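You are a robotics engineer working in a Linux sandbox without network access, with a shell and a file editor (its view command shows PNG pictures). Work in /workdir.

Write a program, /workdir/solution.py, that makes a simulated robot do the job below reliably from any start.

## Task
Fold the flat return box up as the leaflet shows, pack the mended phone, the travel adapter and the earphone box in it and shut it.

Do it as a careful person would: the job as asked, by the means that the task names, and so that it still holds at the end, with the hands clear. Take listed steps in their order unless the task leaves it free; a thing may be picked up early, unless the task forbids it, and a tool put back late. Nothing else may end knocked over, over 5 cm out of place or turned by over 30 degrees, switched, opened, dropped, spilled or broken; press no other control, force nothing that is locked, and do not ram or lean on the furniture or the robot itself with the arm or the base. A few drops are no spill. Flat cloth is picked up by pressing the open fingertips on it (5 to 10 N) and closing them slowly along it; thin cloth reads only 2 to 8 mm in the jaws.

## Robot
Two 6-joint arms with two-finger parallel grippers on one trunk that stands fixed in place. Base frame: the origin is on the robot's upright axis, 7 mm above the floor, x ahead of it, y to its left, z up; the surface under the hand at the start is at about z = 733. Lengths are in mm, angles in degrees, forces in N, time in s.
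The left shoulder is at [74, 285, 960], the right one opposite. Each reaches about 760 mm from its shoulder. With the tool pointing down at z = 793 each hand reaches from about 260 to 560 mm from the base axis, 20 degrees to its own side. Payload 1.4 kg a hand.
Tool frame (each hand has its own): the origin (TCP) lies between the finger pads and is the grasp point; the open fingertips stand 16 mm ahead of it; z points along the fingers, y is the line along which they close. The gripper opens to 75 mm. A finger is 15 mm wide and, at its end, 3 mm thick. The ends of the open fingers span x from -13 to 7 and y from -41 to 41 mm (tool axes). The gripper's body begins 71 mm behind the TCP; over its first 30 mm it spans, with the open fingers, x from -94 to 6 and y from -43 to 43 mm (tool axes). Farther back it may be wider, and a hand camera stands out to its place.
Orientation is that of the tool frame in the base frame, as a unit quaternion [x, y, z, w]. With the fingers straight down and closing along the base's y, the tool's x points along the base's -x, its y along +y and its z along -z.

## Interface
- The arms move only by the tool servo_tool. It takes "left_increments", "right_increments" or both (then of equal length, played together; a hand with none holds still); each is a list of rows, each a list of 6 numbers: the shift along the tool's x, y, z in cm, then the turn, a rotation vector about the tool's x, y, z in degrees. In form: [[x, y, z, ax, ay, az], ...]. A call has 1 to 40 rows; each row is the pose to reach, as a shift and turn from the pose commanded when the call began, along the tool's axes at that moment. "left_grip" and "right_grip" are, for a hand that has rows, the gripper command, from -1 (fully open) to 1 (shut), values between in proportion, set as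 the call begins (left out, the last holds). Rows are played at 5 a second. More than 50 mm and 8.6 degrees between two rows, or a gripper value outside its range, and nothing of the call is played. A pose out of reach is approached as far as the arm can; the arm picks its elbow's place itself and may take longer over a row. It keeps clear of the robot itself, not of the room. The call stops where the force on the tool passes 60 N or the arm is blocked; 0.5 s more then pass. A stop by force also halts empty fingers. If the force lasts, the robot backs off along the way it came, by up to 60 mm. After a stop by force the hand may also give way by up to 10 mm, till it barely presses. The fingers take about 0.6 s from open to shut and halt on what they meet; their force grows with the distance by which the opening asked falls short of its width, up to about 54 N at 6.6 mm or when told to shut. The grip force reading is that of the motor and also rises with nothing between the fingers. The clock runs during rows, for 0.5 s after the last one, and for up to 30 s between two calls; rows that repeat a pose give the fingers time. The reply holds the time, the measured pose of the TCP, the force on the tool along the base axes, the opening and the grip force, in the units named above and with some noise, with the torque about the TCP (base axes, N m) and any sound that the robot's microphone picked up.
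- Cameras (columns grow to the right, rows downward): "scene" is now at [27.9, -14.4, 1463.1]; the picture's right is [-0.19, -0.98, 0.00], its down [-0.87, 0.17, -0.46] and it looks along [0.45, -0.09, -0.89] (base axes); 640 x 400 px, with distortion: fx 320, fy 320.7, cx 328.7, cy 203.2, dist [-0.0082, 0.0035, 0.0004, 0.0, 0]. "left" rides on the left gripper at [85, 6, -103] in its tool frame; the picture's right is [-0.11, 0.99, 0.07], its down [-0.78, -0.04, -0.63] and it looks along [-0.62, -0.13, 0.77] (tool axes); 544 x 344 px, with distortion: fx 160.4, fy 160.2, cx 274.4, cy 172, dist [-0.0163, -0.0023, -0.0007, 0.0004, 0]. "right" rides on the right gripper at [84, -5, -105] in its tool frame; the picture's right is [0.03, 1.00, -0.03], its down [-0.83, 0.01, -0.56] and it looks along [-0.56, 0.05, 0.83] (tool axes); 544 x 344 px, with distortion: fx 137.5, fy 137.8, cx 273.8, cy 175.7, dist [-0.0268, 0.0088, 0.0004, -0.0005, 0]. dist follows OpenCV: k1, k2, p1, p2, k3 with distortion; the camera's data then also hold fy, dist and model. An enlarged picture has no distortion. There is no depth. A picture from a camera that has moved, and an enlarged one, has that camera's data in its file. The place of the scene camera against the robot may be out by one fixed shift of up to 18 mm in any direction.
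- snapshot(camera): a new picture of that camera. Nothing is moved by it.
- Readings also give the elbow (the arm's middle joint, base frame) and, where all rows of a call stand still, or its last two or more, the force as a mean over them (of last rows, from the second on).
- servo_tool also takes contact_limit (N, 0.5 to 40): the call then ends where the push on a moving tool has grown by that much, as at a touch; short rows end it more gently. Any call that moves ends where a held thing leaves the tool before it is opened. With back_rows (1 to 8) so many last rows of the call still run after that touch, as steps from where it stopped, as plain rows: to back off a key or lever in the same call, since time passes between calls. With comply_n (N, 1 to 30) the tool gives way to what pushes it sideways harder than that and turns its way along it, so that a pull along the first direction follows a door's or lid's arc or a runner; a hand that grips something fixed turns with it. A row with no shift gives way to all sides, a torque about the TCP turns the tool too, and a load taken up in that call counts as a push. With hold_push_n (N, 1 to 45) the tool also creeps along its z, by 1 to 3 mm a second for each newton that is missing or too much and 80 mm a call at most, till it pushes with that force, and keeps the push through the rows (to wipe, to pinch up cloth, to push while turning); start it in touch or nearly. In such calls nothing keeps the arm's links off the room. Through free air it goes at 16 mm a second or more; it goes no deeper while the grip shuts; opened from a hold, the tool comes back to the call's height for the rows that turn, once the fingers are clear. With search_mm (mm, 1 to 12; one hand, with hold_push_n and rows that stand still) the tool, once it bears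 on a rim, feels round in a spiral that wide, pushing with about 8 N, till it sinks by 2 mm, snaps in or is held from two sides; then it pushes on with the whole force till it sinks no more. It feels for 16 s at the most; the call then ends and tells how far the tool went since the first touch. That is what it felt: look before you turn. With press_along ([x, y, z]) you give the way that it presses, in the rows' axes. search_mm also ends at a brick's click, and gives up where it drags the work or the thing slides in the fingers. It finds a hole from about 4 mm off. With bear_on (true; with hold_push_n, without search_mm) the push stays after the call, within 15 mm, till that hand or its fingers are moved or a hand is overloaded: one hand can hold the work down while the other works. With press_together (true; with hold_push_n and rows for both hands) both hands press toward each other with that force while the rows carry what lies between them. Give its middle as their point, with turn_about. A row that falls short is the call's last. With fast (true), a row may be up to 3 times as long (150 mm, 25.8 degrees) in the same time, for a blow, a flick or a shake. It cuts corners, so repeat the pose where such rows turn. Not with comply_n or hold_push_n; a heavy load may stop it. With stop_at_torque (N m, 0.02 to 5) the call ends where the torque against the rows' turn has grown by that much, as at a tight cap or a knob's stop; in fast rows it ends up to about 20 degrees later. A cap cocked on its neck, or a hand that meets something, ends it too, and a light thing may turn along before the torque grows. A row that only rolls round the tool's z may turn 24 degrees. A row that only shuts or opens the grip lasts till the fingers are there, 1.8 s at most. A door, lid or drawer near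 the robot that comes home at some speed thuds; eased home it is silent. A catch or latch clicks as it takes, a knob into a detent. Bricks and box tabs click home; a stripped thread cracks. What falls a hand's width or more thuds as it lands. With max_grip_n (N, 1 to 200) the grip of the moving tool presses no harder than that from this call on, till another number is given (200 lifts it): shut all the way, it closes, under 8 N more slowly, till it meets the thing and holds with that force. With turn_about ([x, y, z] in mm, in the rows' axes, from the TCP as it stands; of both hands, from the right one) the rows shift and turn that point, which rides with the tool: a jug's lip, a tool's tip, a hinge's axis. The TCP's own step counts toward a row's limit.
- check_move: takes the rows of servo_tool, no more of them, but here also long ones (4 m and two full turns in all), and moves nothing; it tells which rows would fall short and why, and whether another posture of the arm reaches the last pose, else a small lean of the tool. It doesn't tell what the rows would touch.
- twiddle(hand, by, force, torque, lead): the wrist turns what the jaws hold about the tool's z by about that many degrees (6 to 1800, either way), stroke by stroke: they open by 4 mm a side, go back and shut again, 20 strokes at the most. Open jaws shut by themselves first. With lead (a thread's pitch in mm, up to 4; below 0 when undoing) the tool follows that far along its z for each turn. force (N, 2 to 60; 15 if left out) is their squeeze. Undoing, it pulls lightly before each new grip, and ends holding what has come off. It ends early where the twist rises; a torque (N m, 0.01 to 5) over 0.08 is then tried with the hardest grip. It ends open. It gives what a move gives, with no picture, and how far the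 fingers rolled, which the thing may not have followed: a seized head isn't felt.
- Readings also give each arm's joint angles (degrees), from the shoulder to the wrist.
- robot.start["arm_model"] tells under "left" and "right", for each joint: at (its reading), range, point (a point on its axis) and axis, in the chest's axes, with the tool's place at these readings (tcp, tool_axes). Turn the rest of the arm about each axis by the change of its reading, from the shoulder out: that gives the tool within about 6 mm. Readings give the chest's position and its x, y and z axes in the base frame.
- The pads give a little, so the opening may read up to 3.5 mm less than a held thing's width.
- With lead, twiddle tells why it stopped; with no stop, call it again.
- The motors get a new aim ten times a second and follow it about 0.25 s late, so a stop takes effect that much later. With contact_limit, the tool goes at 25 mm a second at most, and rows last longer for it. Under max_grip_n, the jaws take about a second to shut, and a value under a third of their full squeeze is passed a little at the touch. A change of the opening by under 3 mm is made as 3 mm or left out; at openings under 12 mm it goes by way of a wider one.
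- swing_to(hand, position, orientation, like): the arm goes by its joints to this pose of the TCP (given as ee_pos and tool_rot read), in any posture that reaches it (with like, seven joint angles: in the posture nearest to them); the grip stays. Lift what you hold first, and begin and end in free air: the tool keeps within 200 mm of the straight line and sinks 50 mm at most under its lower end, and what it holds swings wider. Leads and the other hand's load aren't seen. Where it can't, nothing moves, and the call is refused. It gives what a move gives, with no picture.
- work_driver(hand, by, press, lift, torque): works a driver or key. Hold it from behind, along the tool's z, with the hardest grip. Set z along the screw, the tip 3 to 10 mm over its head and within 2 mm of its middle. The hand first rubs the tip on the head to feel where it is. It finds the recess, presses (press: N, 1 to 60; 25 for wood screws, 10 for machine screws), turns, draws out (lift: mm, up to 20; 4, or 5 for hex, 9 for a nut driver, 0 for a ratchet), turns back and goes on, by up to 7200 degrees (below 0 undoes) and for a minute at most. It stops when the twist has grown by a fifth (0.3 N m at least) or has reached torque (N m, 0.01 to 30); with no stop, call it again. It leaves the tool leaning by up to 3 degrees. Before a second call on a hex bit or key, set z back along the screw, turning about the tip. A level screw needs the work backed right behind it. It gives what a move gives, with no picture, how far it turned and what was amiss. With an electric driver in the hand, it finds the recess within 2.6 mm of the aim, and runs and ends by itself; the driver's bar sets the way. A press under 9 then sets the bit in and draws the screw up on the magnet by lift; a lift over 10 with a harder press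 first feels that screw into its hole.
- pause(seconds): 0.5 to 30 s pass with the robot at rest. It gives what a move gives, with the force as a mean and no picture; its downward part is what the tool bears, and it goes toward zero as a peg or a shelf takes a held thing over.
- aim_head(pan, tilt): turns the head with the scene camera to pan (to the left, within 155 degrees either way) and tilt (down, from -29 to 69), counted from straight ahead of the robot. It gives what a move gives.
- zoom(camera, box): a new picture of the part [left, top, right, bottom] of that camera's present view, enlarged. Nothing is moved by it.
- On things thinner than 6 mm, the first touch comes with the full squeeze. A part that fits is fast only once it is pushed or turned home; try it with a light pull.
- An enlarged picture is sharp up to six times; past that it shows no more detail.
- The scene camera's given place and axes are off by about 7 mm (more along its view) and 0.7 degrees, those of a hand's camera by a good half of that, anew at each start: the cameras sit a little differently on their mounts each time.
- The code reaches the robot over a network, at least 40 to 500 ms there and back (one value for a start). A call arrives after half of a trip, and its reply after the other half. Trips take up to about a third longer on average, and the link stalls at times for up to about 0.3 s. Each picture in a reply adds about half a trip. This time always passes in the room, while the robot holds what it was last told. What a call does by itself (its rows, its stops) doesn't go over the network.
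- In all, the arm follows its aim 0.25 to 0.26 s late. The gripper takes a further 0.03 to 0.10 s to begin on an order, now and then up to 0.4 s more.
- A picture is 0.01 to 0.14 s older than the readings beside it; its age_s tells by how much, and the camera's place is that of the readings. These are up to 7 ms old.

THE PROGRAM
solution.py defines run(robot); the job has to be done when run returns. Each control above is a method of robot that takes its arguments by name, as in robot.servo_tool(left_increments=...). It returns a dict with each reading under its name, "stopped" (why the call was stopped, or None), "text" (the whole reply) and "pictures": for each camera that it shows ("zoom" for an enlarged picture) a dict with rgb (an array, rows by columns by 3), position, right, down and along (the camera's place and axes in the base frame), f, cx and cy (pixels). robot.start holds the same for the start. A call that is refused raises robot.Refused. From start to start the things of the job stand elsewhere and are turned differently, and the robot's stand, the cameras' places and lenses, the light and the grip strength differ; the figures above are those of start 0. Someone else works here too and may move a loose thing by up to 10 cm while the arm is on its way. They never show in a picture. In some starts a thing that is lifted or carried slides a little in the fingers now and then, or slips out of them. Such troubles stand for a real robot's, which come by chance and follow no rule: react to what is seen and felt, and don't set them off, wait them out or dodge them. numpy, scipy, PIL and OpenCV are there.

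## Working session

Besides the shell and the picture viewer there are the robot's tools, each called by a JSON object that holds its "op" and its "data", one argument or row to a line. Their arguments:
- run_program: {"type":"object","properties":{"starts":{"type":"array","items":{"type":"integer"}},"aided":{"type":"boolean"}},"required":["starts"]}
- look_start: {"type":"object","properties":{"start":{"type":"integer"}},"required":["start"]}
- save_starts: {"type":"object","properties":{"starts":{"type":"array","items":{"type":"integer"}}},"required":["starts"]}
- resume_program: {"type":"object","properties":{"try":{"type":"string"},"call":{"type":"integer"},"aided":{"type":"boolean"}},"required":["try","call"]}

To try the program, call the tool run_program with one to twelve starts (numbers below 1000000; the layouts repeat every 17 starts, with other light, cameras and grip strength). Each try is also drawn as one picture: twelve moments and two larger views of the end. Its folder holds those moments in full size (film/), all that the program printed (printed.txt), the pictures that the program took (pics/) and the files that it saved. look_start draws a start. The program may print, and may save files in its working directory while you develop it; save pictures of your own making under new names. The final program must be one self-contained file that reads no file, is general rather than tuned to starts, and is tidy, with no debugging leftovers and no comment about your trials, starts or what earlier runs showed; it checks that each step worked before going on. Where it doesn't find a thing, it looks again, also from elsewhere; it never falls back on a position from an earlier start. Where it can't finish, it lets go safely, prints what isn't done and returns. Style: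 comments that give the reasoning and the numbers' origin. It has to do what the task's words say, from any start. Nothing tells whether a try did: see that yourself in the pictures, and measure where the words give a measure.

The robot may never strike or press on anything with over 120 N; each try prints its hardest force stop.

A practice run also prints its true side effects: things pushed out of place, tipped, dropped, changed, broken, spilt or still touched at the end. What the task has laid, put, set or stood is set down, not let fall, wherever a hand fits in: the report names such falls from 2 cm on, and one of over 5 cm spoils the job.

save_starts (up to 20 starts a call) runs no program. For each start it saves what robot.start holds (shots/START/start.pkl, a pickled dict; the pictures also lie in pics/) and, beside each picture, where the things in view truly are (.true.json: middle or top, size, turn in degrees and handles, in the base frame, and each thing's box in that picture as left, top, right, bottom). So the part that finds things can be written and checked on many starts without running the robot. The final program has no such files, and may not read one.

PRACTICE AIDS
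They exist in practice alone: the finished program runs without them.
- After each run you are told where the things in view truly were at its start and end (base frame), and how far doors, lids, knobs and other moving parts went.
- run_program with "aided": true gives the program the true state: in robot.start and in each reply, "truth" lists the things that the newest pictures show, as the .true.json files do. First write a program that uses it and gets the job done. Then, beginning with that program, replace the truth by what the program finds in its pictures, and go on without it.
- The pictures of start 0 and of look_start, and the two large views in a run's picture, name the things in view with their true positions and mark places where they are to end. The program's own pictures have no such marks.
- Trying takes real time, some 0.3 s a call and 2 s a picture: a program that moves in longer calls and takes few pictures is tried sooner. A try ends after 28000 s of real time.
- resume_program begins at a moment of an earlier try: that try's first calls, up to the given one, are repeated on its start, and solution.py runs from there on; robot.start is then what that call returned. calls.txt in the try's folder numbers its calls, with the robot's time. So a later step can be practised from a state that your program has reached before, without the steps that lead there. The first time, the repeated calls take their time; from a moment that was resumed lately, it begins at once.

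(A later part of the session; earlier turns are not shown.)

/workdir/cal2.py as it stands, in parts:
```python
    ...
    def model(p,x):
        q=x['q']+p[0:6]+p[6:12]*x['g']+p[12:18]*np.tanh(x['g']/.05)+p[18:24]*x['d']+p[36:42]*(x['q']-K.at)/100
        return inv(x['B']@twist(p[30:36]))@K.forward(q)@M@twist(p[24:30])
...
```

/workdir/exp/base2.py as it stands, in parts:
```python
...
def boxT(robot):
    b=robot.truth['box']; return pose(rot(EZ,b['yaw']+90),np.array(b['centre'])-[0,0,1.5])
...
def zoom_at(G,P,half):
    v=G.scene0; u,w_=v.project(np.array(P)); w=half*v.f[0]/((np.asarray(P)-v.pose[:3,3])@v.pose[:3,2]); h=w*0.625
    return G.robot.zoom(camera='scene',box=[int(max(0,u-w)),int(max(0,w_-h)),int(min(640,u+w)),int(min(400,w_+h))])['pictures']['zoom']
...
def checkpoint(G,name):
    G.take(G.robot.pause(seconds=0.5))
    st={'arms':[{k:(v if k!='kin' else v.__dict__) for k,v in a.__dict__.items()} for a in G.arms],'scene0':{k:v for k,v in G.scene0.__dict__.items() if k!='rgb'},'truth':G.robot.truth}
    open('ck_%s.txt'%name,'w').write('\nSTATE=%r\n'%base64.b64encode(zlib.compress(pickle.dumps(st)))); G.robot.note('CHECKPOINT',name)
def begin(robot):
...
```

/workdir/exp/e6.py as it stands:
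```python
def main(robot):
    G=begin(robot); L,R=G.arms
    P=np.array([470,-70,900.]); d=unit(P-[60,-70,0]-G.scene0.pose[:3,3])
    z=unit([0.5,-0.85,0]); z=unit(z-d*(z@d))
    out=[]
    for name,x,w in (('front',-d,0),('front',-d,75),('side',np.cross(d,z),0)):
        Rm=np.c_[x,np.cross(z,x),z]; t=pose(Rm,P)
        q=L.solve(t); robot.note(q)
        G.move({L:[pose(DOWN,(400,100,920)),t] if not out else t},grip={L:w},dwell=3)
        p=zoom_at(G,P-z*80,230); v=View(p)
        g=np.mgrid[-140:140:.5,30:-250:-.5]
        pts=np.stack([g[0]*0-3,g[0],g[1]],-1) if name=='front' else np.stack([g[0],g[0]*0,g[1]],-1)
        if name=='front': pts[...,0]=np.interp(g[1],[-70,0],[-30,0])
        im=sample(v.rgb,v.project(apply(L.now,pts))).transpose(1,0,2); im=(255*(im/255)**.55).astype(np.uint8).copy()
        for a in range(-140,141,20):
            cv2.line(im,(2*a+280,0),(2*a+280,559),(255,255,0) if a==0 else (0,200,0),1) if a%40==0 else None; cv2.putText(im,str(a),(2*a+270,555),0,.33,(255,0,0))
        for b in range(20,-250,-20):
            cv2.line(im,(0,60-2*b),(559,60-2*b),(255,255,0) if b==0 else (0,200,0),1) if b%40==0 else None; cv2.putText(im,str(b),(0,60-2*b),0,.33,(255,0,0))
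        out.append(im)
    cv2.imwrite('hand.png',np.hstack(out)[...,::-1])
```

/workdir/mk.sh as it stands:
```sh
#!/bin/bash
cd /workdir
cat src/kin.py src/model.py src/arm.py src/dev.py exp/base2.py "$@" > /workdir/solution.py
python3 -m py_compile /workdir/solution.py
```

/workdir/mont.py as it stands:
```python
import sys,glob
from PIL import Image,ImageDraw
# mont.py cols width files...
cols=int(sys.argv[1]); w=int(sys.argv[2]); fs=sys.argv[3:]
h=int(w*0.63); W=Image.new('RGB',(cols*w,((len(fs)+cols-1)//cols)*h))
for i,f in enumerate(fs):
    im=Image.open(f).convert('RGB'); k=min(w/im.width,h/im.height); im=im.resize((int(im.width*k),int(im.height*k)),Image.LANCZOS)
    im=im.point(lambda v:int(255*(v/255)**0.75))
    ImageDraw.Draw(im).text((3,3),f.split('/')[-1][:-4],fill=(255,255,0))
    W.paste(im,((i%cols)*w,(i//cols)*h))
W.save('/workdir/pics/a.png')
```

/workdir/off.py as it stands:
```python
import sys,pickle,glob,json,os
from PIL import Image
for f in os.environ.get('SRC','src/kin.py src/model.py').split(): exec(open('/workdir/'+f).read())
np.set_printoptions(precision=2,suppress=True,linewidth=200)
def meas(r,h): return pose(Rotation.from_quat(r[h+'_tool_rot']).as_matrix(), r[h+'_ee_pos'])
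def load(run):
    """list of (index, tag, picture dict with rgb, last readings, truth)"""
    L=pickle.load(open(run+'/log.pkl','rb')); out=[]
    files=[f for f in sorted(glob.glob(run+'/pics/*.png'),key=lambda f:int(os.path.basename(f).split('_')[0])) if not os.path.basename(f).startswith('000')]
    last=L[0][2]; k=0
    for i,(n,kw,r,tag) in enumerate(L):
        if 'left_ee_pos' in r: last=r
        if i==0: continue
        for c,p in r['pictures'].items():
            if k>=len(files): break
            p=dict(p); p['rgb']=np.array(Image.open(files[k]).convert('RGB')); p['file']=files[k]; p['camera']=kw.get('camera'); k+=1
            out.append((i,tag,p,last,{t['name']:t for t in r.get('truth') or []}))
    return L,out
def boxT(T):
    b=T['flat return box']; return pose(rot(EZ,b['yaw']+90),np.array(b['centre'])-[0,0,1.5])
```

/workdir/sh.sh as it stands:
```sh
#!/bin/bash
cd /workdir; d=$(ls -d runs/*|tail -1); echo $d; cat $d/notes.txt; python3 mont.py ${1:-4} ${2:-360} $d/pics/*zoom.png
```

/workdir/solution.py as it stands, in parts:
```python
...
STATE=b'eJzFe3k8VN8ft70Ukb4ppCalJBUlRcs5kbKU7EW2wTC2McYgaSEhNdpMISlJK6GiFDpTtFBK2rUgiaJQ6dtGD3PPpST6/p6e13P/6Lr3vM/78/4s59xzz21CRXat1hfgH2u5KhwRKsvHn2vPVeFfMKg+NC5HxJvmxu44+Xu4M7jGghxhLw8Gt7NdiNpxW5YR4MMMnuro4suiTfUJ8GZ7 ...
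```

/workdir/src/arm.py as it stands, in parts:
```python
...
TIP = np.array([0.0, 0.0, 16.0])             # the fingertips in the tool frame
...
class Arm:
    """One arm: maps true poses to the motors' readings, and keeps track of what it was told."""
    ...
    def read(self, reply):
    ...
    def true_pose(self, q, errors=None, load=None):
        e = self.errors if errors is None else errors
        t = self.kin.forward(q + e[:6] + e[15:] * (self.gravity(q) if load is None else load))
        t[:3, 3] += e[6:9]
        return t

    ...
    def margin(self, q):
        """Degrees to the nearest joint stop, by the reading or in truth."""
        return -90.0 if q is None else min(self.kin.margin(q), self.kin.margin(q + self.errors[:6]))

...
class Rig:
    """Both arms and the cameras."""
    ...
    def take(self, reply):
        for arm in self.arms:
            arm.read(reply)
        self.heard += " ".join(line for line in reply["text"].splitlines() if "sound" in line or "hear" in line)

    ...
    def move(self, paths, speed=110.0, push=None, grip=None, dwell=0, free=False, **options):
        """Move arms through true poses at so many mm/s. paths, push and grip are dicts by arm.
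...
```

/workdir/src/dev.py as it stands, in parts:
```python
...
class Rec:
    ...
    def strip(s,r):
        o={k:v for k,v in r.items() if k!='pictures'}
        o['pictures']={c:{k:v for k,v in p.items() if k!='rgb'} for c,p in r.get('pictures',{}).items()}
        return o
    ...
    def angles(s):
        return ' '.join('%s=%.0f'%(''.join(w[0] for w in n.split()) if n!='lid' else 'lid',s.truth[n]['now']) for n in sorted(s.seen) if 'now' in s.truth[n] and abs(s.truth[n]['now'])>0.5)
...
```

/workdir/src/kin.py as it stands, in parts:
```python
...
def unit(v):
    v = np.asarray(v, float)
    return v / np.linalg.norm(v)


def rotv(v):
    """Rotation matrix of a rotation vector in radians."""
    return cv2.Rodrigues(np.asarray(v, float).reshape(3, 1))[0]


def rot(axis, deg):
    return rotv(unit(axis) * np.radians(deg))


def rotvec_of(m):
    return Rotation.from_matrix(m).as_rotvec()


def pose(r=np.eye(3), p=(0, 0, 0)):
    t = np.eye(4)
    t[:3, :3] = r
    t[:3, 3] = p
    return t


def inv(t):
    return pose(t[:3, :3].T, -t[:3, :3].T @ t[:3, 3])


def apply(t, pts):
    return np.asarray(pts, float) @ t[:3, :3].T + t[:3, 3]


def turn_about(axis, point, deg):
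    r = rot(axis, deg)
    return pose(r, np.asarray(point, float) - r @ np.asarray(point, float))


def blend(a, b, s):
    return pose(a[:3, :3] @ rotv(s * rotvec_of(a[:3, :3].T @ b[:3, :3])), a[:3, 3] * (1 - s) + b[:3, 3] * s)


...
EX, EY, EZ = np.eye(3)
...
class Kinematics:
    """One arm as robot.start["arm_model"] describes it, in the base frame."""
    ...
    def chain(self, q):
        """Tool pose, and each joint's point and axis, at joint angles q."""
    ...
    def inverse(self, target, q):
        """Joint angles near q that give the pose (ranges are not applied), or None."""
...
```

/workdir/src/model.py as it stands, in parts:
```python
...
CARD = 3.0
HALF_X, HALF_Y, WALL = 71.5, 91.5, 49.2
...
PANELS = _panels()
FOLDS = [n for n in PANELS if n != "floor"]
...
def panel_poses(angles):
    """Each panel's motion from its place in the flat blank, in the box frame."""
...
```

```bash
cd /workdir && cat > reach.py <<'EOF'
exec(open('off.py').read())
s=pickle.load(open('shots/4/start.pkl','rb'))
K={h:Kinematics(s['arm_model'][h],np.array(s['chest position'])) for h in ('left','right')}
DOWN=np.diag([-1.,1,-1])
def ik(h,R,p):
    k=K[h]; t=pose(R,np.array(p,float)-R@[0,0,16]); sg=1 if h=='left' else -1
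    j1=np.degrees(np.arctan2(300*sg-p[1],p[0]-60)); best=None
    for j6 in (0,80,-80):
        q=k.inverse(t,[j1,50,100,30,90,j6])
        if q is not None:
            q[5]=(q[5]+180)%360-180
            if best is None or k.margin(q)>k.margin(best): best=q
            if k.margin(q)>0: break
    return best
if __name__=='__main__':
    print('left arm, along its own plane (y=300): radial x range for pitch (+ = fingers point back), margin 8 (elbow<=165)')
    for z in (740,790,850,900,950):
        row=[]
        for pitch in (30,20,10,0,-20,-45,-70,-90):
            xs=[x for x in range(150,900,10) if K['left'].margin(ik('left',rot(EY,pitch)@DOWN,(x,300,z)))>8]
            row.append('%d:%s'%(pitch,(xs[0]-60,xs[-1]-60) if xs else None))
        print(z,*row)
EOF
python3 reach.py
cat >> reach.py <<'EOF'
    P=np.array([470,-70,900.]); d=unit(P-[60,-70,0]-[28,-14,1463]); z=unit([0.5,-0.85,0]); z=unit(z-d*(z@d)); print(z)
    for x in (-d,np.cross(d,z),-np.cross(d,z)): print(ik('left',np.c_[x,np.cross(z,x),z],P))
EOF
python3 reach.py | tail -4
```

```text
left arm, along its own plane (y=300): radial x range for pitch (+ = fingers point back), margin 8 (elbow<=165)
740 30:(90, 320) 20:(90, 380) 10:(90, 440) 0:(100, 490) -20:(190, 580) -45:(290, 680) -70:(480, 750) -90:(640, 760)
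790 30:(90, 300) 20:(90, 360) 10:(90, 420) 0:(90, 480) -20:(160, 570) -45:(290, 680) -70:(430, 760) -90:(630, 770)
850 30:(90, 250) 20:(90, 320) 10:(90, 390) 0:(90, 450) -20:(90, 560) -45:(240, 670) -70:(370, 760) -90:(590, 780)
900 30:(90, 160) 20:(90, 250) 10:(90, 340) 0:(90, 420) -20:(90, 540) -45:(140, 660) -70:(350, 750) -90:(540, 790)
950 30:None 20:None 10:(160, 210) 0:(100, 350) -20:(90, 510) -45:(110, 640) -70:(230, 740) -90:(400, 790)
[ 0.37 -0.9   0.23]
[  29.16   72.32  103.4  -102.44   52.74  158.51]
[ 26.45  60.34 110.33 -98.03  50.15  69.53]
[  35.99   66.97  115.67 -108.09   59.3  -113.77]
```

```bash
cd /workdir && python3 - <<'EOF'
s=open('exp/e6.py').read()
s=s.replace("P=np.array([470,-70,900.]); d=unit(P-[60,-70,0]-G.scene0.pose[:3,3])","P=np.array([330,-190,980.]); d=unit(P-[40,-80,0]-G.scene0.pose[:3,3])")
s=s.replace("z=unit([0.5,-0.85,0]); z=unit(z-d*(z@d))","z=unit([0.2,-0.9,-0.05]); d=unit(d-z*(z@d)); G.move({R:pose(DOWN,(250,-400,850))})")
s=s.replace("[pose(DOWN,(400,100,920)),t]","[pose(DOWN,(350,100,920)),pose(Rm,P+[50,50,0]),t]")
open('exp/e6.py','w').write(s)
EOF
cat > t.py <<'EOF'
from reach import *
P=np.array([330,-190,980.]); d=unit(P-[40,-80,0]-[28,-14,1463]);z=unit([0.2,-0.9,-0.05]); print(z@d); d=unit(d-z*(z@d))
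for x in (-d,d,np.cross(d,z),-np.cross(d,z)): print(ik('left',np.c_[x,np.cross(z,x),z],P))
EOF
python3 t.py
```

```text
0.31639015860393477
[ 50.84  38.42 122.55 -67.5   63.4  152.08]
[ 56.37  22.79 123.31 -52.78  68.92 -27.56]
[ 48.52  29.82 117.92 -54.2   61.1   61.92]
[  59.05   31.8   128.29  -66.82   71.6  -117.39]
```

```bash
cd /workdir && sed -i "s/('front',-d,0),('front',-d,75)/('front',d,0),('front',d,75)/" exp/e6.py && ./mk.sh exp/e6.py runs/009_start4/ck_cal.txt
```

```text
(no output)
```

{"op": "resume_program", "data": {
  "try": "009_start4",
  "call": 31,
  "aided": true
}}

```text
start 4: the program ran to its end; ended at 99 s after 8 calls; force stops 0; side effects: none; picture: runs/014_start4/film.png
truly, at the start (base frame, mm): flat return box middle [418.0, -38.0, 739.0], turned -88.0 degrees; mended phone middle [517.0, 209.0, 746.0], turned -16.0 degrees; flat return box inside top [419.0, -38.0, 741.0], turned -88.0 degrees; travel adapter middle [469.0, -274.0, 749.0], turned 77.0 degrees; earphone box middle [380.0, -263.0, 748.0], turned -22.0 degrees; flat return box left front ear middle [316.0, 74.0, 739.0], turned to -0.0 degrees (shut 90.0, open 0.0); flat return box inner wall middle [266.0, -43.0, 739.0], turned to -0.0 degrees (shut 90.0, open 0.0); flat return box right front ear middle [324.0, -157.0, 739.0], turned to -0.0 degrees (shut 90.0, open 0.0); flat return box wall top middle [294.0, -42.0, 739.0], turned to -0.0 degrees (shut 90.0, open 0.0); flat return box front wall middle [322.0, -41.0, 739.0], turned to -0.0 degrees (shut 90.0, open 0.0); flat return box right side middle [422.0, -154.0, 739.0], turned to 0.0 degrees (shut 90.0, open 0.0); flat return box left side middle [414.0, 78.0, 739.0],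 turned to 0.0 degrees (shut 90.0, open 0.0); flat return box right back ear middle [518.0, -151.0, 739.0], turned to 0.0 degrees (shut 90.0, open 0.0); blue charging lead middle [332.0, 285.0, 740.0]; narrow blue plug middle [436.0, 229.0, 742.0], turned -76.0 degrees; flat return box left back ear middle [509.0, 81.0, 739.0], turned to 0.0 degrees (shut 90.0, open 0.0)
truly, at the end (base frame, mm): flat return box middle [418.0, -38.0, 739.0], turned -88.0 degrees; mended phone middle [517.0, 209.0, 746.0], turned -16.0 degrees; flat return box inside top [419.0, -38.0, 741.0], turned -88.0 degrees; travel adapter middle [469.0, -274.0, 749.0], turned 77.0 degrees; earphone box middle [380.0, -263.0, 748.0], turned -22.0 degrees; flat return box right front ear middle [324.0, -157.0, 739.0], turned to -0.0 degrees (shut 90.0, open 0.0); flat return box right side middle [422.0, -154.0, 739.0], turned to 0.0 degrees (shut 90.0, open 0.0); flat return box front wall middle [322.0, -41.0, 739.0], turned to -0.0 degrees (shut 90.0, open 0.0); flat return box wall top middle [294.0, -42.0, 739.0], turned to -0.0 degrees (shut 90.0, open 0.0); flat return box inner wall middle [266.0, -43.0, 739.0], turned to -0.0 degrees (shut 90.0, open 0.0); flat return box right back ear middle [518.0, -151.0, 739.0], turned to 0.0 degrees (shut 90.0, open 0.0); flat return box back wall middle [514.0, -35.0, 739.0], turned to -0.0 degrees (shut 90.0, open 0.0); flat return box left front ear middle [316.0, 74.0, 739.0], turned to -0.0 degrees (shut 90.0, open 0.0); flat return box left side middle [414.0, 78.0, 739.0], turned to 0.0 degrees (shut 90.0, open 0.0); flat return box right lid wing middle [612.0, -137.0, 739.0], turned to 0.0 degrees (shut 90.0, open 0.0); flat return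 box lid middle [605.0, -32.0, 739.0], turned to -0.0 degrees (shut 90.0, open 0.0)
truly, parts that move: flat return box left front ear turns from 90 (shut) to 0 (open) degrees: -0 at the start, -0 to -0 on the way, -0 at the end; flat return box inner wall turns from 90 (shut) to 0 (open) degrees: -0 at the start, -0 to -0 on the way, -0 at the end; flat return box right front ear turns from 90 (shut) to 0 (open) degrees: -0 at the start, -0 to -0 on the way, -0 at the end; flat return box wall top turns from 90 (shut) to 0 (open) degrees: -0 at the start, -0 to -0 on the way, -0 at the end; flat return box front wall turns from 90 (shut) to 0 (open) degrees: -0 at the start, -0 to -0 on the way, -0 at the end; flat return box right side turns from 90 (shut) to 0 (open) degrees: 0 at the start, 0 to 0 on the way, 0 at the end; flat return box left side turns from 90 (shut) to 0 (open) degrees: 0 at the start, 0 to 0 on the way, 0 at the end; flat return box right back ear turns from 90 (shut) to 0 (open) degrees: 0 at the start, 0 to 0 on the way, 0 at the end
```

View /workdir/runs/014_start4/hand.png

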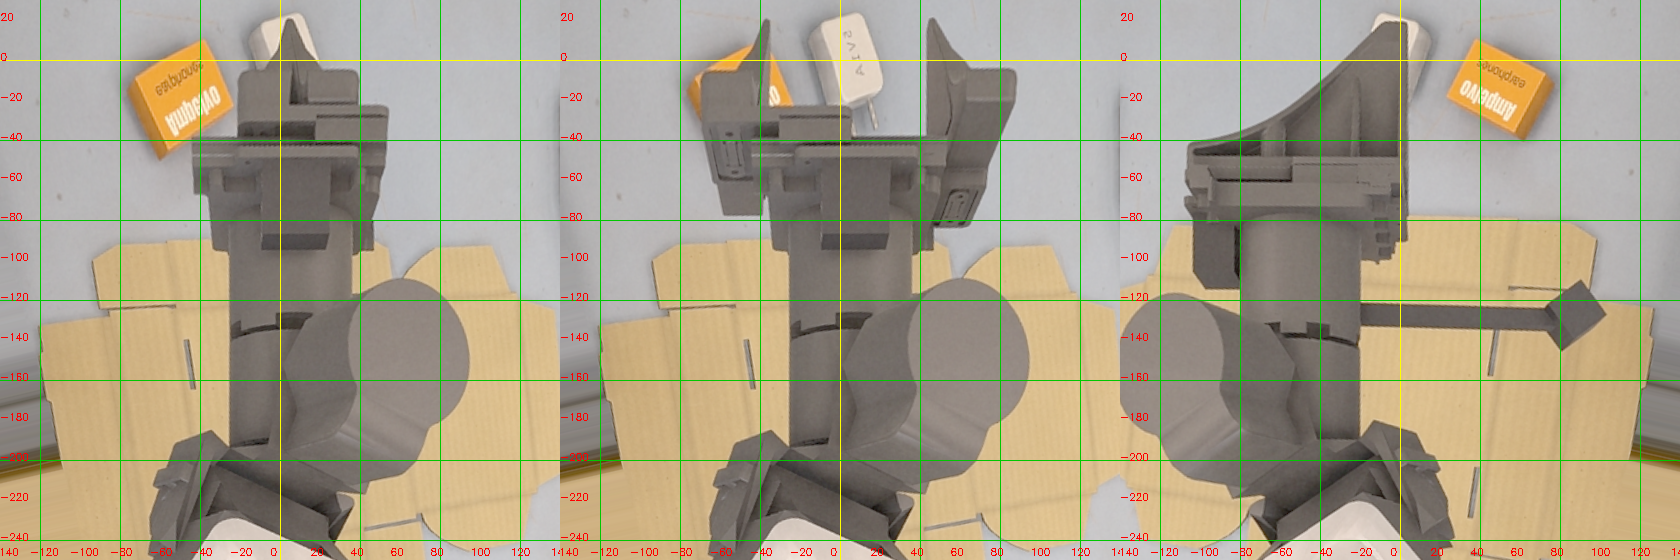

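```bash
cd /workdir && cat > src/job.py <<'EOF'


# ---------------------------------------------------------------- the job
REST = 67.5          # a crease that was folded square springs back to about this angle


def attitude(heading, lean_x=0.0, lean_y=0.0, sign=1):
    """Tool axes with the camera side toward heading and the hand leaning toward +x, +y; sign -1 mirrors in y."""
    return rotv(np.radians([-sign * lean_y, lean_x, 0])) @ rot(EZ, sign * (heading - 180)) @ DOWN


def shifted(t, by):
    return pose(t[:3, :3], t[:3, 3] + by)


class Job:
    def __init__(self, rig):
        self.rig = rig
        self.box = np.eye(4)
        self.angles = {name: 0.0 for name in FOLDS}

    def at(self, axes, point, tip=TIP):
        """The tool pose that puts its point tip at a point of the box frame."""
        return self.box @ pose(axes, np.asarray(point, float) - axes @ np.asarray(tip, float))

    def along(self, vector):
        return self.box[:3, :3] @ np.asarray(vector, float)

    def tip(self, arm):
        return apply(inv(self.box) @ arm.now, TIP)

    def travel(self, targets, height=90.0, grip=None):
        """Up, across with the fingertips at least so high over the table, and down to the targets."""
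        paths = {}
        for arm, target in targets.items():
            ends = [shifted(t, EZ * max(0.0, self.box[2, 3] + height - apply(t, TIP)[2])) for t in (arm.goal, target)]
            paths[arm] = ends + [target]
        self.rig.move(paths, speed=160, push={arm: np.zeros(3) for arm in targets},
                      grip=None if grip is None else {arm: grip for arm in targets}, dwell=1)

    def let_up(self, arm, by=(0, 0, 30)):
        """Take the push off where the hand is, then move away."""
        here = arm.now
        self.rig.move({arm: [here, shifted(here, self.along(by))]}, push={arm: np.zeros(3)}, speed=70)

    def hold(self, arm, x, y, force=25.0):
        """Pin the floor panel down with shut fingertips, the hand leaning out of the other's way."""
        axes = attitude(180, 0, 33, arm.sign)
        other = self.rig.other(arm)
        self.travel({arm: self.at(axes, (x, arm.sign * y, 30)),
                     other: self.at(attitude(180, 0, 15, other.sign), (-20, other.sign * 160, 90))}, grip=0)
        self.rig.move({arm: self.at(axes, (x, arm.sign * y, 0))}, speed=45)
        self.rig.move({arm: arm.now}, push={arm: self.along((0, -0.2 * arm.sign * force, -force))}, dwell=1)
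        self.say("hold", arm)  # DEV

    def pry(self, arm, axes, edge, inward, crease, top, push, lift):
        """Raise a flat panel: a fingertip on the table presses against its cut edge and takes it up by friction."""
        rig = self.rig
        edge, inward = np.array([*edge, 0.0]), np.array([*inward, 0.0])
        self.travel({arm: self.at(axes, edge - 8 * inward + 25 * EZ)}, grip=0)
        rig.move({arm: self.at(axes, edge - 7 * inward - 3 * EZ)}, speed=40, dwell=1)
        self.say("land", arm)  # DEV
        for force in (5.0, max(push, 9.0), push):
            rig.move({arm: shifted(arm.now, self.along(2 * inward))}, push={arm: self.along(force * inward - 1.0 * EZ)}, dwell=2)
            self.say("slide", arm)  # DEV
        start = self.tip(arm)
        if (start - edge) @ inward > 12:
            self.let_up(arm)
            return False
        _, point, axis, _ = PANELS[crease]
        path, forces = [], []
        for angle in np.r_[2, 5, np.arange(10, top + 1, 5)]:
            turn = turn_about(axis, (*point, 0), angle)
            path.append(self.at(axes, start + apply(turn, edge) - edge))
            forces.append(self.along(turn[:3, :3] @ (push * inward + lift * min(1.0, 0.3 + angle / 20) * EZ)))
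        for k in range(0, len(path), 3):  # DEV
            rig.move({arm: path[k:k + 3]}, push={arm: forces[k:k + 3]}, speed=60)
            self.say("pry", arm)  # DEV
        self.let_up(arm, turn[:3, :3] @ (-22 * inward - 8 * EZ))
        self.say("let go", arm)  # DEV
        return True

    def fold_side(self, arm):
        s, name = arm.sign, arm.name + " side"
        if self.angles[name] < 25:
            self.pry(arm, attitude(180, 0, 4, s), (0, s * 140.6), (0, -s), name, 65, 11.0, 5.5)
        axes = attitude(180, 0, 35, s)
        self.travel({arm: self.at(axes, (0, s * 152, 10))}, height=0)
        path = [(132, 10), (122, 18), (110, 27), (96, 33), (84, 33)]
        forces = [(0, 0), (4, 2), (4, 2), (4, 1), (4, 0)]
        self.rig.move({arm: [self.at(axes, (0, s * y, z)) for y, z in path]},
                      push={arm: [self.along((0, -s * y, z)) for y, z in forces]}, speed=45, dwell=1)
        self.say("side", arm)  # DEV
        self.let_up(arm, (0, s * 45, 0))
        self.say("side free", arm)  # DEV

    def fold_ear(self, arm, end):
        s, e = arm.sign, -1 if end == "front" else 1
        side, name = arm.name + " side", f"{arm.name} {end} ear"
        path = []
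        for angle in (-25, 0, 25, 50, 70, 85, 100):
            part = np.clip(angle / 100, 0, 1)
            axes = attitude(180 - e * 60 * part, -10 * part * (e < 0), 25, s)
            point = apply(panel_poses({side: self.angles[side], name: angle})[name], (e * 104, s * 122, -3))
            path.append(self.at(axes, point))
        self.travel({arm: path[0]}, height=80)
        self.rig.move({arm: path[1:]}, speed=70, dwell=1)
        self.say("ear", arm)  # DEV
        self.let_up(arm, (e * 20, s * 8, 15))
        self.say("ear free", arm)  # DEV

    def raise_front(self, arm):
        s = arm.sign
        self.pry(arm, attitude(90, -4, 0, s), (-174.3, s * 15), (1, 0), "front", 60, 7.0, 3.0)

    def roll_front(self, arm):
        rig, s = self.rig, arm.sign
        y = s * 25

        def place(x, z, width, lean=0.0):
            # The finger on the box's inner side does the pushing.
            return self.at(attitude(90, lean, 0, s), (x, y, z), (0, s * width / 2, 16))
        self.travel({arm: place(-182, 15, 48, -25)}, height=110, grip=48) if False else None
        self.travel({arm: place(-185, 20, 0, -30)}, height=110, grip=0)
        path = [(-150, 30, -30), (-125, 62, -30), (-100, 78, -25), (-74, 84, -20)]
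        rig.move({arm: [place(x, z, 0, lean) for x, z, lean in path]}, push={arm: self.along((3, 0, 0))}, speed=60)
        self.say("front up", arm)  # DEV
        for x, z, width, lean, force in ((-55, 84, 0, -15, (4, 0, -1)), (-42, 74, 0, -10, (4, 0, -4)), (-35, 62, 16, -5, (2, 0, -6)),
                                         (-34, 58, 32, 0, (1, 0, -6)), (-34, 55, 48, 0, (1, 0, -7)), (-35, 43, 48, 0, (0, 0, -9)),
                                         (-39, 33, 38, 0, (0, 0, -9)), (-46, 25, 28, 0, (0, 0, -5)), (-55, 21, 18, 0, (0, 0, -2)),
                                         (-68, 19, 0, 0, (0, 0, 0))):
            rig.move({arm: place(x, z, width, lean)}, push={arm: self.along(force)}, grip={arm: width}, speed=45)
            self.say("roll", arm)  # DEV
            if width in (16, 38): self.pic()  # DEV
        rig.move({arm: arm.now}, push={arm: self.along((3, 0, -15))}, dwell=2)
        self.say("press", arm)  # DEV
        self.pic()  # DEV
        rig.move({arm: arm.now}, push={arm: np.zeros(3)})
        rig.move({arm: arm.goal}, grip={arm: 40}, dwell=2)
        self.let_up(arm, (0, 0, 70))
        self.say("off", arm)  # DEV
        self.pic()  # DEV
EOF
cat > exp/aid.py <<'EOF'

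TN={'front':'front wall','top':'wall top','inner':'inner wall','back':'back wall','flap':'lid flap','left wing':'left lid wing','right wing':'right lid wing'}
def true_look(J,*a,**k):
    R=J.rig.robot; J.box=boxT(R)
    for n in FOLDS:
        t=R.truth.get(TN.get(n,n))
        if t: J.angles[n]=t['now']
def _say(J,tag,a=None):
    R=J.rig.robot; b=R.truth['box']; d=inv(J.box)@boxT(R); G=J.rig
    A={n:round(R.truth[n]['now']) for n in R.seen if 'now' in R.truth[n]}; old=J.__dict__.setdefault('_old',{})
    ch=' '.join('%s=%d'%(''.join(w[0] for w in n.split()) if n!='lid' else 'lid',v) for n,v in sorted(A.items()) if v!=old.get(n,0)); old.update(A)
    I=lambda v:','.join('%.0f'%x for x in v)
    off=np.r_[d[:3,3],np.degrees(rotvec_of(d[:3,:3]))[2],b['tilt']]
    R.note(tag,*([a.name[0],I(J.tip(a)),'F',I(J.box[:3,:3].T@a.force),'w%.0f'%a.width] if a else []),ch,'BOX '+I(off) if abs(off).max()>1.5 else '',G.heard[J.__dict__.get('_h',0):]); J._h=len(G.heard)
Job.say=_say
Job.pic=lambda J,p=(0,0,30),half=170: zoom_at(J.rig,apply(J.box,p),half)
def drag(J,to):
    G=J.rig; ax={a:attitude(180,0,20,a.sign) for a in G.arms}
    J.travel({a:J.at(ax[a],(0,a.sign*80,30)) for a in G.arms},grip=0)
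    G.move({a:J.at(ax[a],(0,a.sign*80,0)) for a in G.arms},speed=45)
    G.move({a:a.now for a in G.arms},push={a:(0,0,-5) for a in G.arms},dwell=1)
    G.move({a:[blend(J.box,to,s)@inv(J.box)@a.now for s in np.linspace(.1,1,10)] for a in G.arms},speed=50,dwell=1)
    for a in G.arms: J.say('drag',a)
    G.move({a:[a.now,shifted(a.now,40*EZ)] for a in G.arms},push={a:(0,0,0) for a in G.arms})
EOF
cat > exp/e7.py <<'EOF'

def main(robot):
    G=begin(robot); L,R=G.arms; J=Job(G); true_look(J)
    drag(J,pose(np.eye(3),(370,-10,J.box[2,3]))); true_look(J); robot.note(J.box[:3,3])
    for a in (L,R):
        J.hold(G.other(a),0,10); true_look(J)
        J.fold_side(a); true_look(J)
        if J.angles[a.name+' side']<60 and not DRY: return
        J.angles[a.name+' side']=67.5
        for e in ('front','back'): J.fold_ear(a,e)
        J.let_up(G.other(a))
    J.hold(R,25,35); true_look(J); J.pic(); checkpoint(G,'ears')
    J.raise_front(L); J.pic(); true_look(J)
    if J.angles['front']<20 and not DRY: return
    J.roll_front(L)
EOF
cat > mk.sh <<'EOF'
#!/bin/bash
cd /workdir
(cat src/kin.py src/model.py src/arm.py src/job.py src/dev.py exp/base2.py exp/aid.py; echo "DRY=False"; cat "$@") > /workdir/solution.py
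python3 -m py_compile /workdir/solution.py
EOF
cat > dry.py <<'EOF'
"""dry run of solution.py (needs STATE): reach margins and arm-arm clearance per step"""
import sys,pickle
from scipy.spatial import cKDTree
exec(open('/workdir/solution.py').read()); DRY=True
def boxpts(x0,x1,y0,y1,z0,z1,d=12):
    g=np.stack(np.meshgrid(*[np.linspace(a,b,max(2,int(abs(b-a)/d)+1)) for a,b in((x0,x1),(y0,y1),(z0,z1))]),-1).reshape(-1,3); return g
def cyl(a,b,r):
    u=unit(b-a); v=unit(np.cross(u,[.3,.5,.8])); w=np.cross(u,v); th=np.linspace(0,6.28,14)
    return np.vstack([a+(b-a)*s+rr*(np.outer(np.cos(th),v)+np.outer(np.sin(th),w)) for s in np.linspace(0,1,int(np.linalg.norm(b-a)/14)+2) for rr in ((r,r/2) if s in(0,1) else (r,))])
def handpts(w):
    P=[]
    for z in np.arange(16,-73,-8.):
        x=np.interp(-z,[-16,0,15,30,42],[-8,-22,-36,-56,-95]); th=np.interp(-z,[-16,0,15,30,42,70],[2.5,6,11,18,27,30])
        for s in(1,-1): P.append(boxpts(x,6,s*w/2,s*(w/2+th),z,z))
    P+=[boxpts(-95,6,-46,46,-60,-80),cyl(np.array([-44,0,-75.]),np.array([-44,0,-195.]),30),boxpts(-98,-74,-16,16,-80,-110),boxpts(-15,75,-6,6,-119,-131),boxpts(73,104,-16,16,-105,-140)]
    return np.vstack(P)
def cloud(a,q):
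    t,p,ax=a.kin.chain(q+a.errors[:6]); p=p+a.errors[6:9]; T=a.true_pose(q); c=apply(T,(-44,0,-165))
    return np.vstack([apply(T,handpts(a.width)),cyl(c,c+88*ax[4],31),cyl(p[3]-35*ax[3],p[3]+35*ax[3],33),cyl(p[2],p[3],35),cyl(p[3],c+70*ax[4],28)])
class Fake:
    truth={}; seen=set(); start={}
    def note(s,*a): pass
    def __getattr__(s,n): return lambda **k:None
stat=[99,999,None,999]
def aim(a,q,push): a.q_goal,a.push=q,push; return q
def play(G,aims,grips=None,**o):
    for a,w in (grips or {}).items(): a.width=w
    for i in range(max(map(len,aims.values()))):
        for a,r in aims.items():
            a.q=r[min(i,len(r)-1)]; m=a.margin(a.q)
            if m<stat[0]: stat[0]=m; stat[2]=(a.name,np.round(a.q).tolist())
        A,B=[cloud(a,a.q) for a in G.arms]; stat[1]=min(stat[1],cKDTree(A).query(B,distance_upper_bound=99)[0].min())
    return True
Arm.aim=aim; Rig.play=play; Arm.learn_friction=lambda *a:0; Rig.settle=lambda *a,**k:0; Rig.take=lambda *a:0
def say(J,tag,a=None):
    if stat[0]<10 or stat[1]<25: print(tag,'margin %.0f'%stat[0],stat[2] if stat[0]<10 else '','clear %.0f'%stat[1])
    stat[:2]=99,999
Job.say=say; Job.pic=lambda *a,**k:0; checkpoint=lambda *a:0
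if __name__=='__main__': main(Fake()); print('dry ok')
EOF
./mk.sh exp/e7.py runs/009_start4/ck_cal.txt && python3 dry.py 2>&1 | tail -30
```

```text
roll margin 24  clear 21
roll margin 19  clear 18
roll margin 21  clear 20
roll margin 22  clear 18
roll margin 24  clear 18
roll margin 26  clear 18
roll margin 27  clear 16
roll margin 28  clear 16
press margin 28  clear 16
off margin 16  clear 16
dry ok
```

{"op": "resume_program", "data": {
  "try": "009_start4",
  "call": 31,
  "aided": true
}}

```text
start 4: the program ran to its end; ended at 122 s after 22 calls; force stops 0; side effects: pb box is still touched; picture: runs/015_start4/film.png
truly, at the start (base frame, mm): flat return box middle [418.0, -38.0, 739.0], turned -88.0 degrees; mended phone middle [517.0, 209.0, 746.0], turned -16.0 degrees; flat return box inside top [419.0, -38.0, 741.0], turned -88.0 degrees; travel adapter middle [469.0, -274.0, 749.0], turned 77.0 degrees; earphone box middle [380.0, -263.0, 748.0], turned -22.0 degrees; flat return box left front ear middle [316.0, 74.0, 739.0], turned to -0.0 degrees (shut 90.0, open 0.0); flat return box inner wall middle [266.0, -43.0, 739.0], turned to -0.0 degrees (shut 90.0, open 0.0); flat return box right front ear middle [324.0, -157.0, 739.0], turned to -0.0 degrees (shut 90.0, open 0.0); flat return box wall top middle [294.0, -42.0, 739.0], turned to -0.0 degrees (shut 90.0, open 0.0); flat return box front wall middle [322.0, -41.0, 739.0], turned to -0.0 degrees (shut 90.0, open 0.0); flat return box right side middle [422.0, -154.0, 739.0], turned to 0.0 degrees (shut 90.0, open 0.0); flat return box left side middle [414.0, 78.0, 739.0], turned to 0.0 degrees (shut 90.0, open 0.0); flat return box right back ear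 middle [518.0, -151.0, 739.0], turned to 0.0 degrees (shut 90.0, open 0.0); blue charging lead middle [332.0, 285.0, 740.0]; narrow blue plug middle [436.0, 229.0, 742.0], turned -76.0 degrees; flat return box left back ear middle [509.0, 81.0, 739.0], turned to 0.0 degrees (shut 90.0, open 0.0)
truly, at the end (base frame, mm): flat return box middle [392.0, -19.0, 739.0], turned -89.0 degrees; mended phone middle [517.0, 209.0, 746.0], turned -16.0 degrees; flat return box inside top [394.0, -19.0, 741.0], turned -89.0 degrees; travel adapter middle [469.0, -274.0, 749.0], turned 77.0 degrees; earphone box middle [380.0, -263.0, 748.0], turned -22.0 degrees; flat return box left side middle [390.0, 87.0, 759.0], turned to 52.9 degrees (shut 90.0, open 0.0); flat return box right side middle [394.0, -135.0, 739.0], turned to 0.0 degrees (shut 90.0, open 0.0); flat return box front wall middle [296.0, -21.0, 739.0], turned to 0.0 degrees (shut 90.0, open 0.0); flat return box back wall middle [488.0, -17.0, 739.0], turned to 0.0 degrees (shut 90.0, open 0.0); flat return box left front ear middle [293.0, 86.0, 759.0], turned to 0.0 degrees (shut 90.0, open 0.0); flat return box left back ear middle [486.0, 89.0, 759.0], turned to 0.0 degrees (shut 90.0, open 0.0); flat return box wall top middle [268.0, -21.0, 739.0], turned to -0.0 degrees (shut 90.0, open 0.0); narrow blue plug middle [436.0, 229.0, 742.0], turned -76.0 degrees; flat return box right front ear middle [296.0, -137.0, 739.0], turned to 0.0 degrees (shut 90.0, open 0.0); flat return box right back ear middle [490.0, -133.0, 739.0], turned to 0.0 degrees (shut 90.0, open 0.0); flat return box inner wall middle [240.0, -21.0, 739.0], turned to -0.0 degrees (shut 90.0, open 0.0)
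truly, parts that move: flat return box left front ear turns from 90 (shut) to 0 (open) degrees: -0 at the start, -0 to -0 on the way, 0 at the end; flat return box inner wall turns from 90 (shut) to 0 (open) degrees: -0 at the start, -0 to -0 on the way, -0 at the end; flat return box right front ear turns from 90 (shut) to 0 (open) degrees: -0 at the start, -0 to -0 on the way, 0 at the end; flat return box wall top turns from 90 (shut) to 0 (open) degrees: -0 at the start, -0 to -0 on the way, -0 at the end; flat return box front wall turns from 90 (shut) to 0 (open) degrees: -0 at the start, -0 to -0 on the way, 0 at the end; flat return box right side turns from 90 (shut) to 0 (open) degrees: 0 at the start, 0 to 0 on the way, 0 at the end; flat return box left side turns from 90 (shut) to 0 (open) degrees: 0 at the start, 0 to 105.3 on the way, 52.9 at the end; flat return box right back ear turns from 90 (shut) to 0 (open) degrees: 0 at the start, 0 to 0 on the way, 0 at the end
```

```bash
cd /workdir && ./sh.sh 3 420
```

```text
runs/015_start4
[4] drag l -31,105,1 F 4,-1,3 w0  BOX -25,19,0,-1,0 
[4] drag r -32,-60,3 F 4,-2,6 w0  BOX -25,19,0,-1,0 
[5] [392.0, -20.0, 737.5]
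[8] hold r -3,-11,-0 F 2,-5,20 w0   
[10] land l -2,150,-3 F -0,1,9 w0   
[11] slide l -2,142,-2 F -1,5,2 w0   
[12] slide l -3,140,-2 F -3,13,2 w0   
[13] slide l -3,140,-2 F 0,12,1 w0   
[14] pry l -3,138,7 F 0,12,-1 w0 ls=11  
[15] pry l -2,134,19 F 0,12,-0 w0 ls=26  
[16] pry l -2,124,34 F -1,11,4 w0 ls=48  
[17] pry l 12,59,53 F 0,1,0 w0 ls=45  
[18] pry l 12,55,46 F -1,1,-1 w0   
[19] let go l 13,70,65 F 3,-1,0 w0   
[21] side l 1,86,31 F -2,5,0 w0 ls=105  
[22] side free l 0,132,30 F 0,0,-1 w0 ls=53  Traceback (most recent call last):
  File "/workdir/mont.py", line 7, in <module>
    im=Image.open(f).convert('RGB'); k=min(w/im.width,h/im.height); im=im.resize((int(im.width*k),int(im.height*k)),Image.LANCZOS)
       ~~~~~~~~~~^^^
    fp = builtins.open(filename, "rb")
FileNotFoundError: [Errno 2] No such file or directory: 'runs/015_start4/pics/*zoom.png'
```

```bash
cd /workdir && cat > exp/e8.py <<'EOF'

def main(robot):
    G=begin(robot); L,R=G.arms; J=Job(G); true_look(J)
    J.hold(R,0,25); true_look(J)
    J.fold_side(L); true_look(J)
    def P(a,r=36): return J.at(attitude(180,0,np.clip(35-(a-100)*.3,15,35)),np.array([0,91.5,1.5])+rot(EX,a)@(0,r,-3))
    for top,wait in ((105,20),(120,0),(120,0),(135,0),(150,0),(170,0)):
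        a0=J.angles['left side']; As=np.linspace(a0-10,top,10)
        G.move({L:[P(a0-20)]+[P(a) for a in As]},push={L:[np.zeros(3)]+[rot(EX,a)@(0,0,5*(a>a0)) for a in As]},dwell=2,speed=50); J.say(top,L)
        if wait: G.take(robot.pause(seconds=wait)); J.say('wait',L)
        true_look(J); a=J.angles['left side']
        G.move({L:[P(b) for b in np.linspace(a,40,8)]},push={L:(0,0,0)},speed=60); J.say('rel')
        G.take(robot.pause(seconds=20)); J.say('later'); true_look(J)
EOF
./mk.sh exp/e8.py runs/009_start4/ck_cal.txt; sed -i 's#python3 mont.py#ls $d/pics/*zoom.png >/dev/null 2>\&1 \&\& python3 mont.py#' sh.sh
```

```text
(no output)
```

{"op": "resume_program", "data": {
  "try": "009_start4",
  "call": 31,
  "aided": true
}}

```text
start 4: the program ran to its end; ended at 297 s after 36 calls; force stops 0; side effects: pb box is still touched; pb box left side is still touched; picture: runs/016_start4/film.png
truly, at the start (base frame, mm): flat return box middle [418.0, -38.0, 739.0], turned -88.0 degrees; mended phone middle [517.0, 209.0, 746.0], turned -16.0 degrees; flat return box inside top [419.0, -38.0, 741.0], turned -88.0 degrees; travel adapter middle [469.0, -274.0, 749.0], turned 77.0 degrees; earphone box middle [380.0, -263.0, 748.0], turned -22.0 degrees; flat return box left front ear middle [316.0, 74.0, 739.0], turned to -0.0 degrees (shut 90.0, open 0.0); flat return box inner wall middle [266.0, -43.0, 739.0], turned to -0.0 degrees (shut 90.0, open 0.0); flat return box right front ear middle [324.0, -157.0, 739.0], turned to -0.0 degrees (shut 90.0, open 0.0); flat return box wall top middle [294.0, -42.0, 739.0], turned to -0.0 degrees (shut 90.0, open 0.0); flat return box front wall middle [322.0, -41.0, 739.0],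 turned to -0.0 degrees (shut 90.0, open 0.0); flat return box right side middle [422.0, -154.0, 739.0], turned to 0.0 degrees (shut 90.0, open 0.0); flat return box left side middle [414.0, 78.0, 739.0], turned to 0.0 degrees (shut 90.0, open 0.0); flat return box right back ear middle [518.0, -151.0, 739.0], turned to 0.0 degrees (shut 90.0, open 0.0); blue charging lead middle [332.0, 285.0, 740.0]; narrow blue plug middle [436.0, 229.0, 742.0], turned -76.0 degrees; flat return box left back ear middle [509.0, 81.0, 739.0], turned to 0.0 degrees (shut 90.0, open 0.0)
truly, at the end (base frame, mm): flat return box middle [418.0, -36.0, 739.0], turned -88.0 degrees; mended phone middle [517.0, 209.0, 746.0], turned -16.0 degrees; flat return box inside top [419.0, -36.0, 741.0], turned -88.0 degrees; travel adapter middle [469.0, -274.0, 749.0], turned 77.0 degrees; earphone box middle [380.0, -263.0, 748.0], turned -22.0 degrees; flat return box left side middle [414.0, 72.0, 757.0], turned to 44.8 degrees (shut 90.0, open 0.0); flat return box right side middle [422.0, -153.0, 739.0], turned to 0.0 degrees (shut 90.0, open 0.0); flat return box left front ear middle [316.0, 69.0, 756.0], turned to -1.3 degrees (shut 90.0, open 0.0); flat return box front wall middle [321.0, -40.0, 739.0], turned to -0.0 degrees (shut 90.0, open 0.0); flat return box left back ear middle [509.0, 76.0, 756.0], turned to -1.3 degrees (shut 90.0, open 0.0); flat return box back wall middle [514.0, -33.0, 739.0], turned to 0.0 degrees (shut 90.0, open 0.0); flat return box right front ear middle [324.0, -156.0, 739.0], turned to -0.0 degrees (shut 90.0, open 0.0); flat return box wall top middle [294.0, -41.0, 739.0], turned to -0.0 degrees (shut 90.0, open 0.0); flat return box right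 back ear middle [517.0, -149.0, 739.0], turned to 0.0 degrees (shut 90.0, open 0.0); narrow blue plug middle [436.0, 229.0, 742.0], turned -76.0 degrees; flat return box inner wall middle [266.0, -42.0, 739.0], turned to 0.0 degrees (shut 90.0, open 0.0)
truly, parts that move: flat return box left front ear turns from 90 (shut) to 0 (open) degrees: -0 at the start, -2.2 to -0 on the way, -1.3 at the end; flat return box inner wall turns from 90 (shut) to 0 (open) degrees: -0 at the start, -0 to -0 on the way, 0 at the end; flat return box right front ear turns from 90 (shut) to 0 (open) degrees: -0 at the start, -0 to -0 on the way, -0 at the end; flat return box wall top turns from 90 (shut) to 0 (open) degrees: -0 at the start, -0 to -0 on the way, -0 at the end; flat return box front wall turns from 90 (shut) to 0 (open) degrees: -0 at the start, -0 to -0 on the way, -0 at the end; flat return box right side turns from 90 (shut) to 0 (open) degrees: 0 at the start, 0 to 0 on the way, 0 at the end; flat return box left side turns from 90 (shut) to 0 (open) degrees: 0 at the start, 0 to 135.6 on the way, 44.8 at the end; flat return box right back ear turns from 90 (shut) to 0 (open) degrees: 0 at the start, 0 to 0 on the way, 0 at the end
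```

```bash
cd /workdir && ./sh.sh 3 420; true
```

```text
runs/016_start4
[3] hold r -4,-25,-1 F 1,-4,20 w0   
[5] land l -1,150,-4 F 1,0,6 w0   
[6] slide l -1,142,-3 F -3,6,1 w0   
[7] slide l -1,139,-3 F -3,13,1 w0   
[8] slide l -1,139,-3 F -3,13,2 w0   
[9] pry l -1,137,7 F -0,12,-2 w0 ls=12  
[10] pry l -1,132,20 F 0,14,1 w0 ls=28  
[11] pry l -0,120,36 F -1,11,6 w0 ls=52  
[12] pry l 15,53,54 F -2,1,0 w0 ls=44  
[13] pry l 7,56,33 F -2,2,-0 w0   
[14] let go l 8,73,50 F 1,-1,-0 w0   
[16] side l 3,86,31 F -2,6,0 w0 ls=102  
[17] side free l 2,133,30 F 2,-1,-0 w0 ls=52  
[18] 105 l -0,76,40 F -2,4,1 w0 ls=114  
[19] wait l -0,75,40 F -2,4,1 w0   
[20] rel ls=67  
[21] later   
[22] 120 l 1,65,37 F -1,3,1 w0 ls=128  
[23] rel ls=71  
[24] later   
[25] 120 l 0,65,36 F -3,3,2 w0 ls=128  
[26] rel ls=73  
[27] later   
[28] 135 l 1,59,32 F -3,4,4 w0 lbe=-2 lfe=-2 ls=136  
[29] rel lbe=-1 lfe=-1 ls=71  
[30] later ls=70  
[31] 150 l -1,56,13 F -1,1,0 w0 ls=77  
[32] rel ls=45  
[33] later ls=44  
[34] 170 l -1,55,-1 F -1,1,1 w0 ls=61  
[35] rel ls=45  
[36] later   
```

```bash
cd /workdir && cat > ed.py <<'EOF'
import re
def sub(path,old,new,count=1):
    s=open(path).read(); assert s.count(old)>=1,('missing',old); assert count!=1 or s.count(old)==1,('many',old); open(path,'w').write(s.replace(old,new))
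def method(path,text):
    """replace (or append) methods/functions given as text"""
    s=open(path).read(); ind=re.match(r'\n*( *)',text).group(1)
    for part in re.split(r'\n+(?=%sdef )'%ind,'\n'+text.strip('\n'))[1:]:
        name=re.match(r' *def (\w+)',part).group(1)
        m=re.search(r'^%sdef %s\(.*?\n(?=\n*(?:^ {0,%d}\S|\Z))'%(ind,name,len(ind)),s,re.S|re.M)
        s=s[:m.start()]+part+'\n'+s[m.end():] if m else s.rstrip('\n')+'\n\n'+('' if ind else '\n')+part+'\n'
    open(path,'w').write(s)
EOF
python3 - <<'EOF'
from ed import *
method('src/job.py','''
    def fold_side(self, arm):
        s, name = arm.sign, arm.name + " side"
        if self.angles[name] < 15:
            self.pry(arm, attitude(180, 0, 4, s), (0, s * 140.6), (0, -s), name, 45, 10.0, 5.5)

        def place(angle, radius=31.0):
            return self.at(attitude(180, 0, np.clip(65 - 0.3 * angle, 20, 35), s),
                           (0, s * HALF_Y, CARD / 2) + rot(EX, s * angle) @ (0, s * radius, -3))
        self.travel({arm: place(9, 62)}, height=0)
        steps = [(12, 42, 0, 0), (25, 35, 4, 3), (45, 31, 3, 5), (70, 30, 1, 6), (95, 30, 1, 6), (115, 30, 1, 6.5), (138, 30, 1, 7)]
        self.rig.move({arm: [place(a, r) for a, r, _, _ in steps]},
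                      push={arm: [self.along(rot(EX, s * a) @ (0, -s * inward, turning)) for a, _, inward, turning in steps]}, speed=45)
        self.say("side", arm)  # DEV
        self.rig.take(self.rig.robot.pause(seconds=10))
        self.rig.move({arm: [place(110), place(80), place(50, 35), place(40, 60)]}, push={arm: np.zeros(3)}, speed=70)
        self.say("side free", arm)  # DEV

    def fold_ear(self, arm, end):
        s, e = arm.sign, -1 if end == "front" else 1
        side, name = arm.name + " side", f"{arm.name} {end} ear"
        path, forces = [], []
        for angle in (-25, 0, 25, 50, 75, 100, 115, 128):
            part = np.clip(angle / 100, 0, 1)
            axes = attitude(180 - e * 55 * part, -15 * part * (e < 0), 25 - 15 * part, s)
            panel = panel_poses({side: self.angles[side], name: angle})[name]
            path.append(self.at(axes, apply(panel, (e * 104, s * 120, -3))))
            forces.append(self.along(panel[:3, 2] * 2.0 * (angle > 0)))
        self.travel({arm: path[0]}, height=80)
        self.rig.move({arm: path[1:]}, push={arm: forces[1:]}, speed=70, dwell=1)
        self.say("ear", arm)  # DEV
        self.rig.take(self.rig.robot.pause(seconds=5))
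        self.rig.move({arm: path[-3:1:-1]}, push={arm: np.zeros(3)}, speed=90)
        self.say("ear free", arm)  # DEV
''')
sub('exp/aid.py',"""    G.move({a:[blend(J.box,to,s)@inv(J.box)@a.now for s in np.linspace(.1,1,10)] for a in G.arms},speed=50,dwell=1)
""","""    P={a:[blend(J.box,to,s)@inv(J.box)@a.now for s in np.linspace(.1,1,10)] for a in G.arms}
    G.move(P,push={a:4*unit(P[a][-1][:3,3]-P[a][0][:3,3])-5*EZ for a in G.arms},speed=50,dwell=1)
""")
sub('exp/e7.py',"J.angles[a.name+' side']=67.5","if DRY: J.angles[a.name+' side']=76")
EOF
./mk.sh exp/e7.py runs/009_start4/ck_cal.txt && python3 dry.py 2>&1 | grep -v ^roll| tail -30
```

```text
Traceback (most recent call last):
  File "/workdir/dry.py", line 39, in <module>
    if __name__=='__main__': main(Fake()); print('dry ok')
                             ~~~~^^^^^^^^
  File "<string>", line 744, in main
  File "<string>", line 566, in fold_ear
  File "<string>", line 415, in move
Failed: the left arm cannot reach a pose
```

```bash
cd /workdir && python3 - <<'EOF'
from ed import *
sub('dry.py',"if __name__=='__main__': main(Fake()); print('dry ok')","""_s=Arm.solve
def solve(a,t,near=None):
    global LAST; q=_s(a,t,near); LAST=(a.name,np.round(t[:3,3]),q if q is None else np.round(q)); return q
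Arm.solve=solve
if __name__=='__main__':
    try: main(Fake()); print('dry ok')
    except Failed: print([f.name+':%d'%f.lineno for f in traceback.extract_tb(sys.exc_info()[2])][1:-1],LAST)""")
EOF
python3 dry.py | grep -v ^roll; head -3 runs/009_start4/notes.txt
```

```text
['main:744', 'fold_ear:566'] ('left', array([518.,  64., 783.]), None)
[13] left [1.4, 0.7, 1.0, 1.6, 0.7, 1.1] [-1.7, 0.1, 1.2, -7.5, -3.6, -1.5, -19.0, -0.9, 11.3, -0.2, 0.0, -5.3, 0.2, -0.0, 0.0, 0.0, 0.1, 0.0, 0.6, 0.5, 0.0] [[0.2, 1.3, 0.9, 0.7, 0.7, 0.7], [-0.0, -0.1, -0.1, 0.0, -0.1, 0.0]]
[28] right [0.5, 0.6, 0.5, 0.4, 0.9, 0.9, 0.4] [-0.0, -0.5, 0.2, -1.2, 0.7, -1.3, -0.5, 2.9, -1.1, -0.6, -0.8, 1.2, -0.5, -0.3, -0.3, 0.0, 0.0, 0.1, 0.6, 0.2, -0.0] [[0.3, 1.3, 0.9, 0.6, 0.7, 0.5], [0.0, -0.0, -0.2, 0.1, -0.0, -0.0]]
[31] CHECKPOINT cal
```

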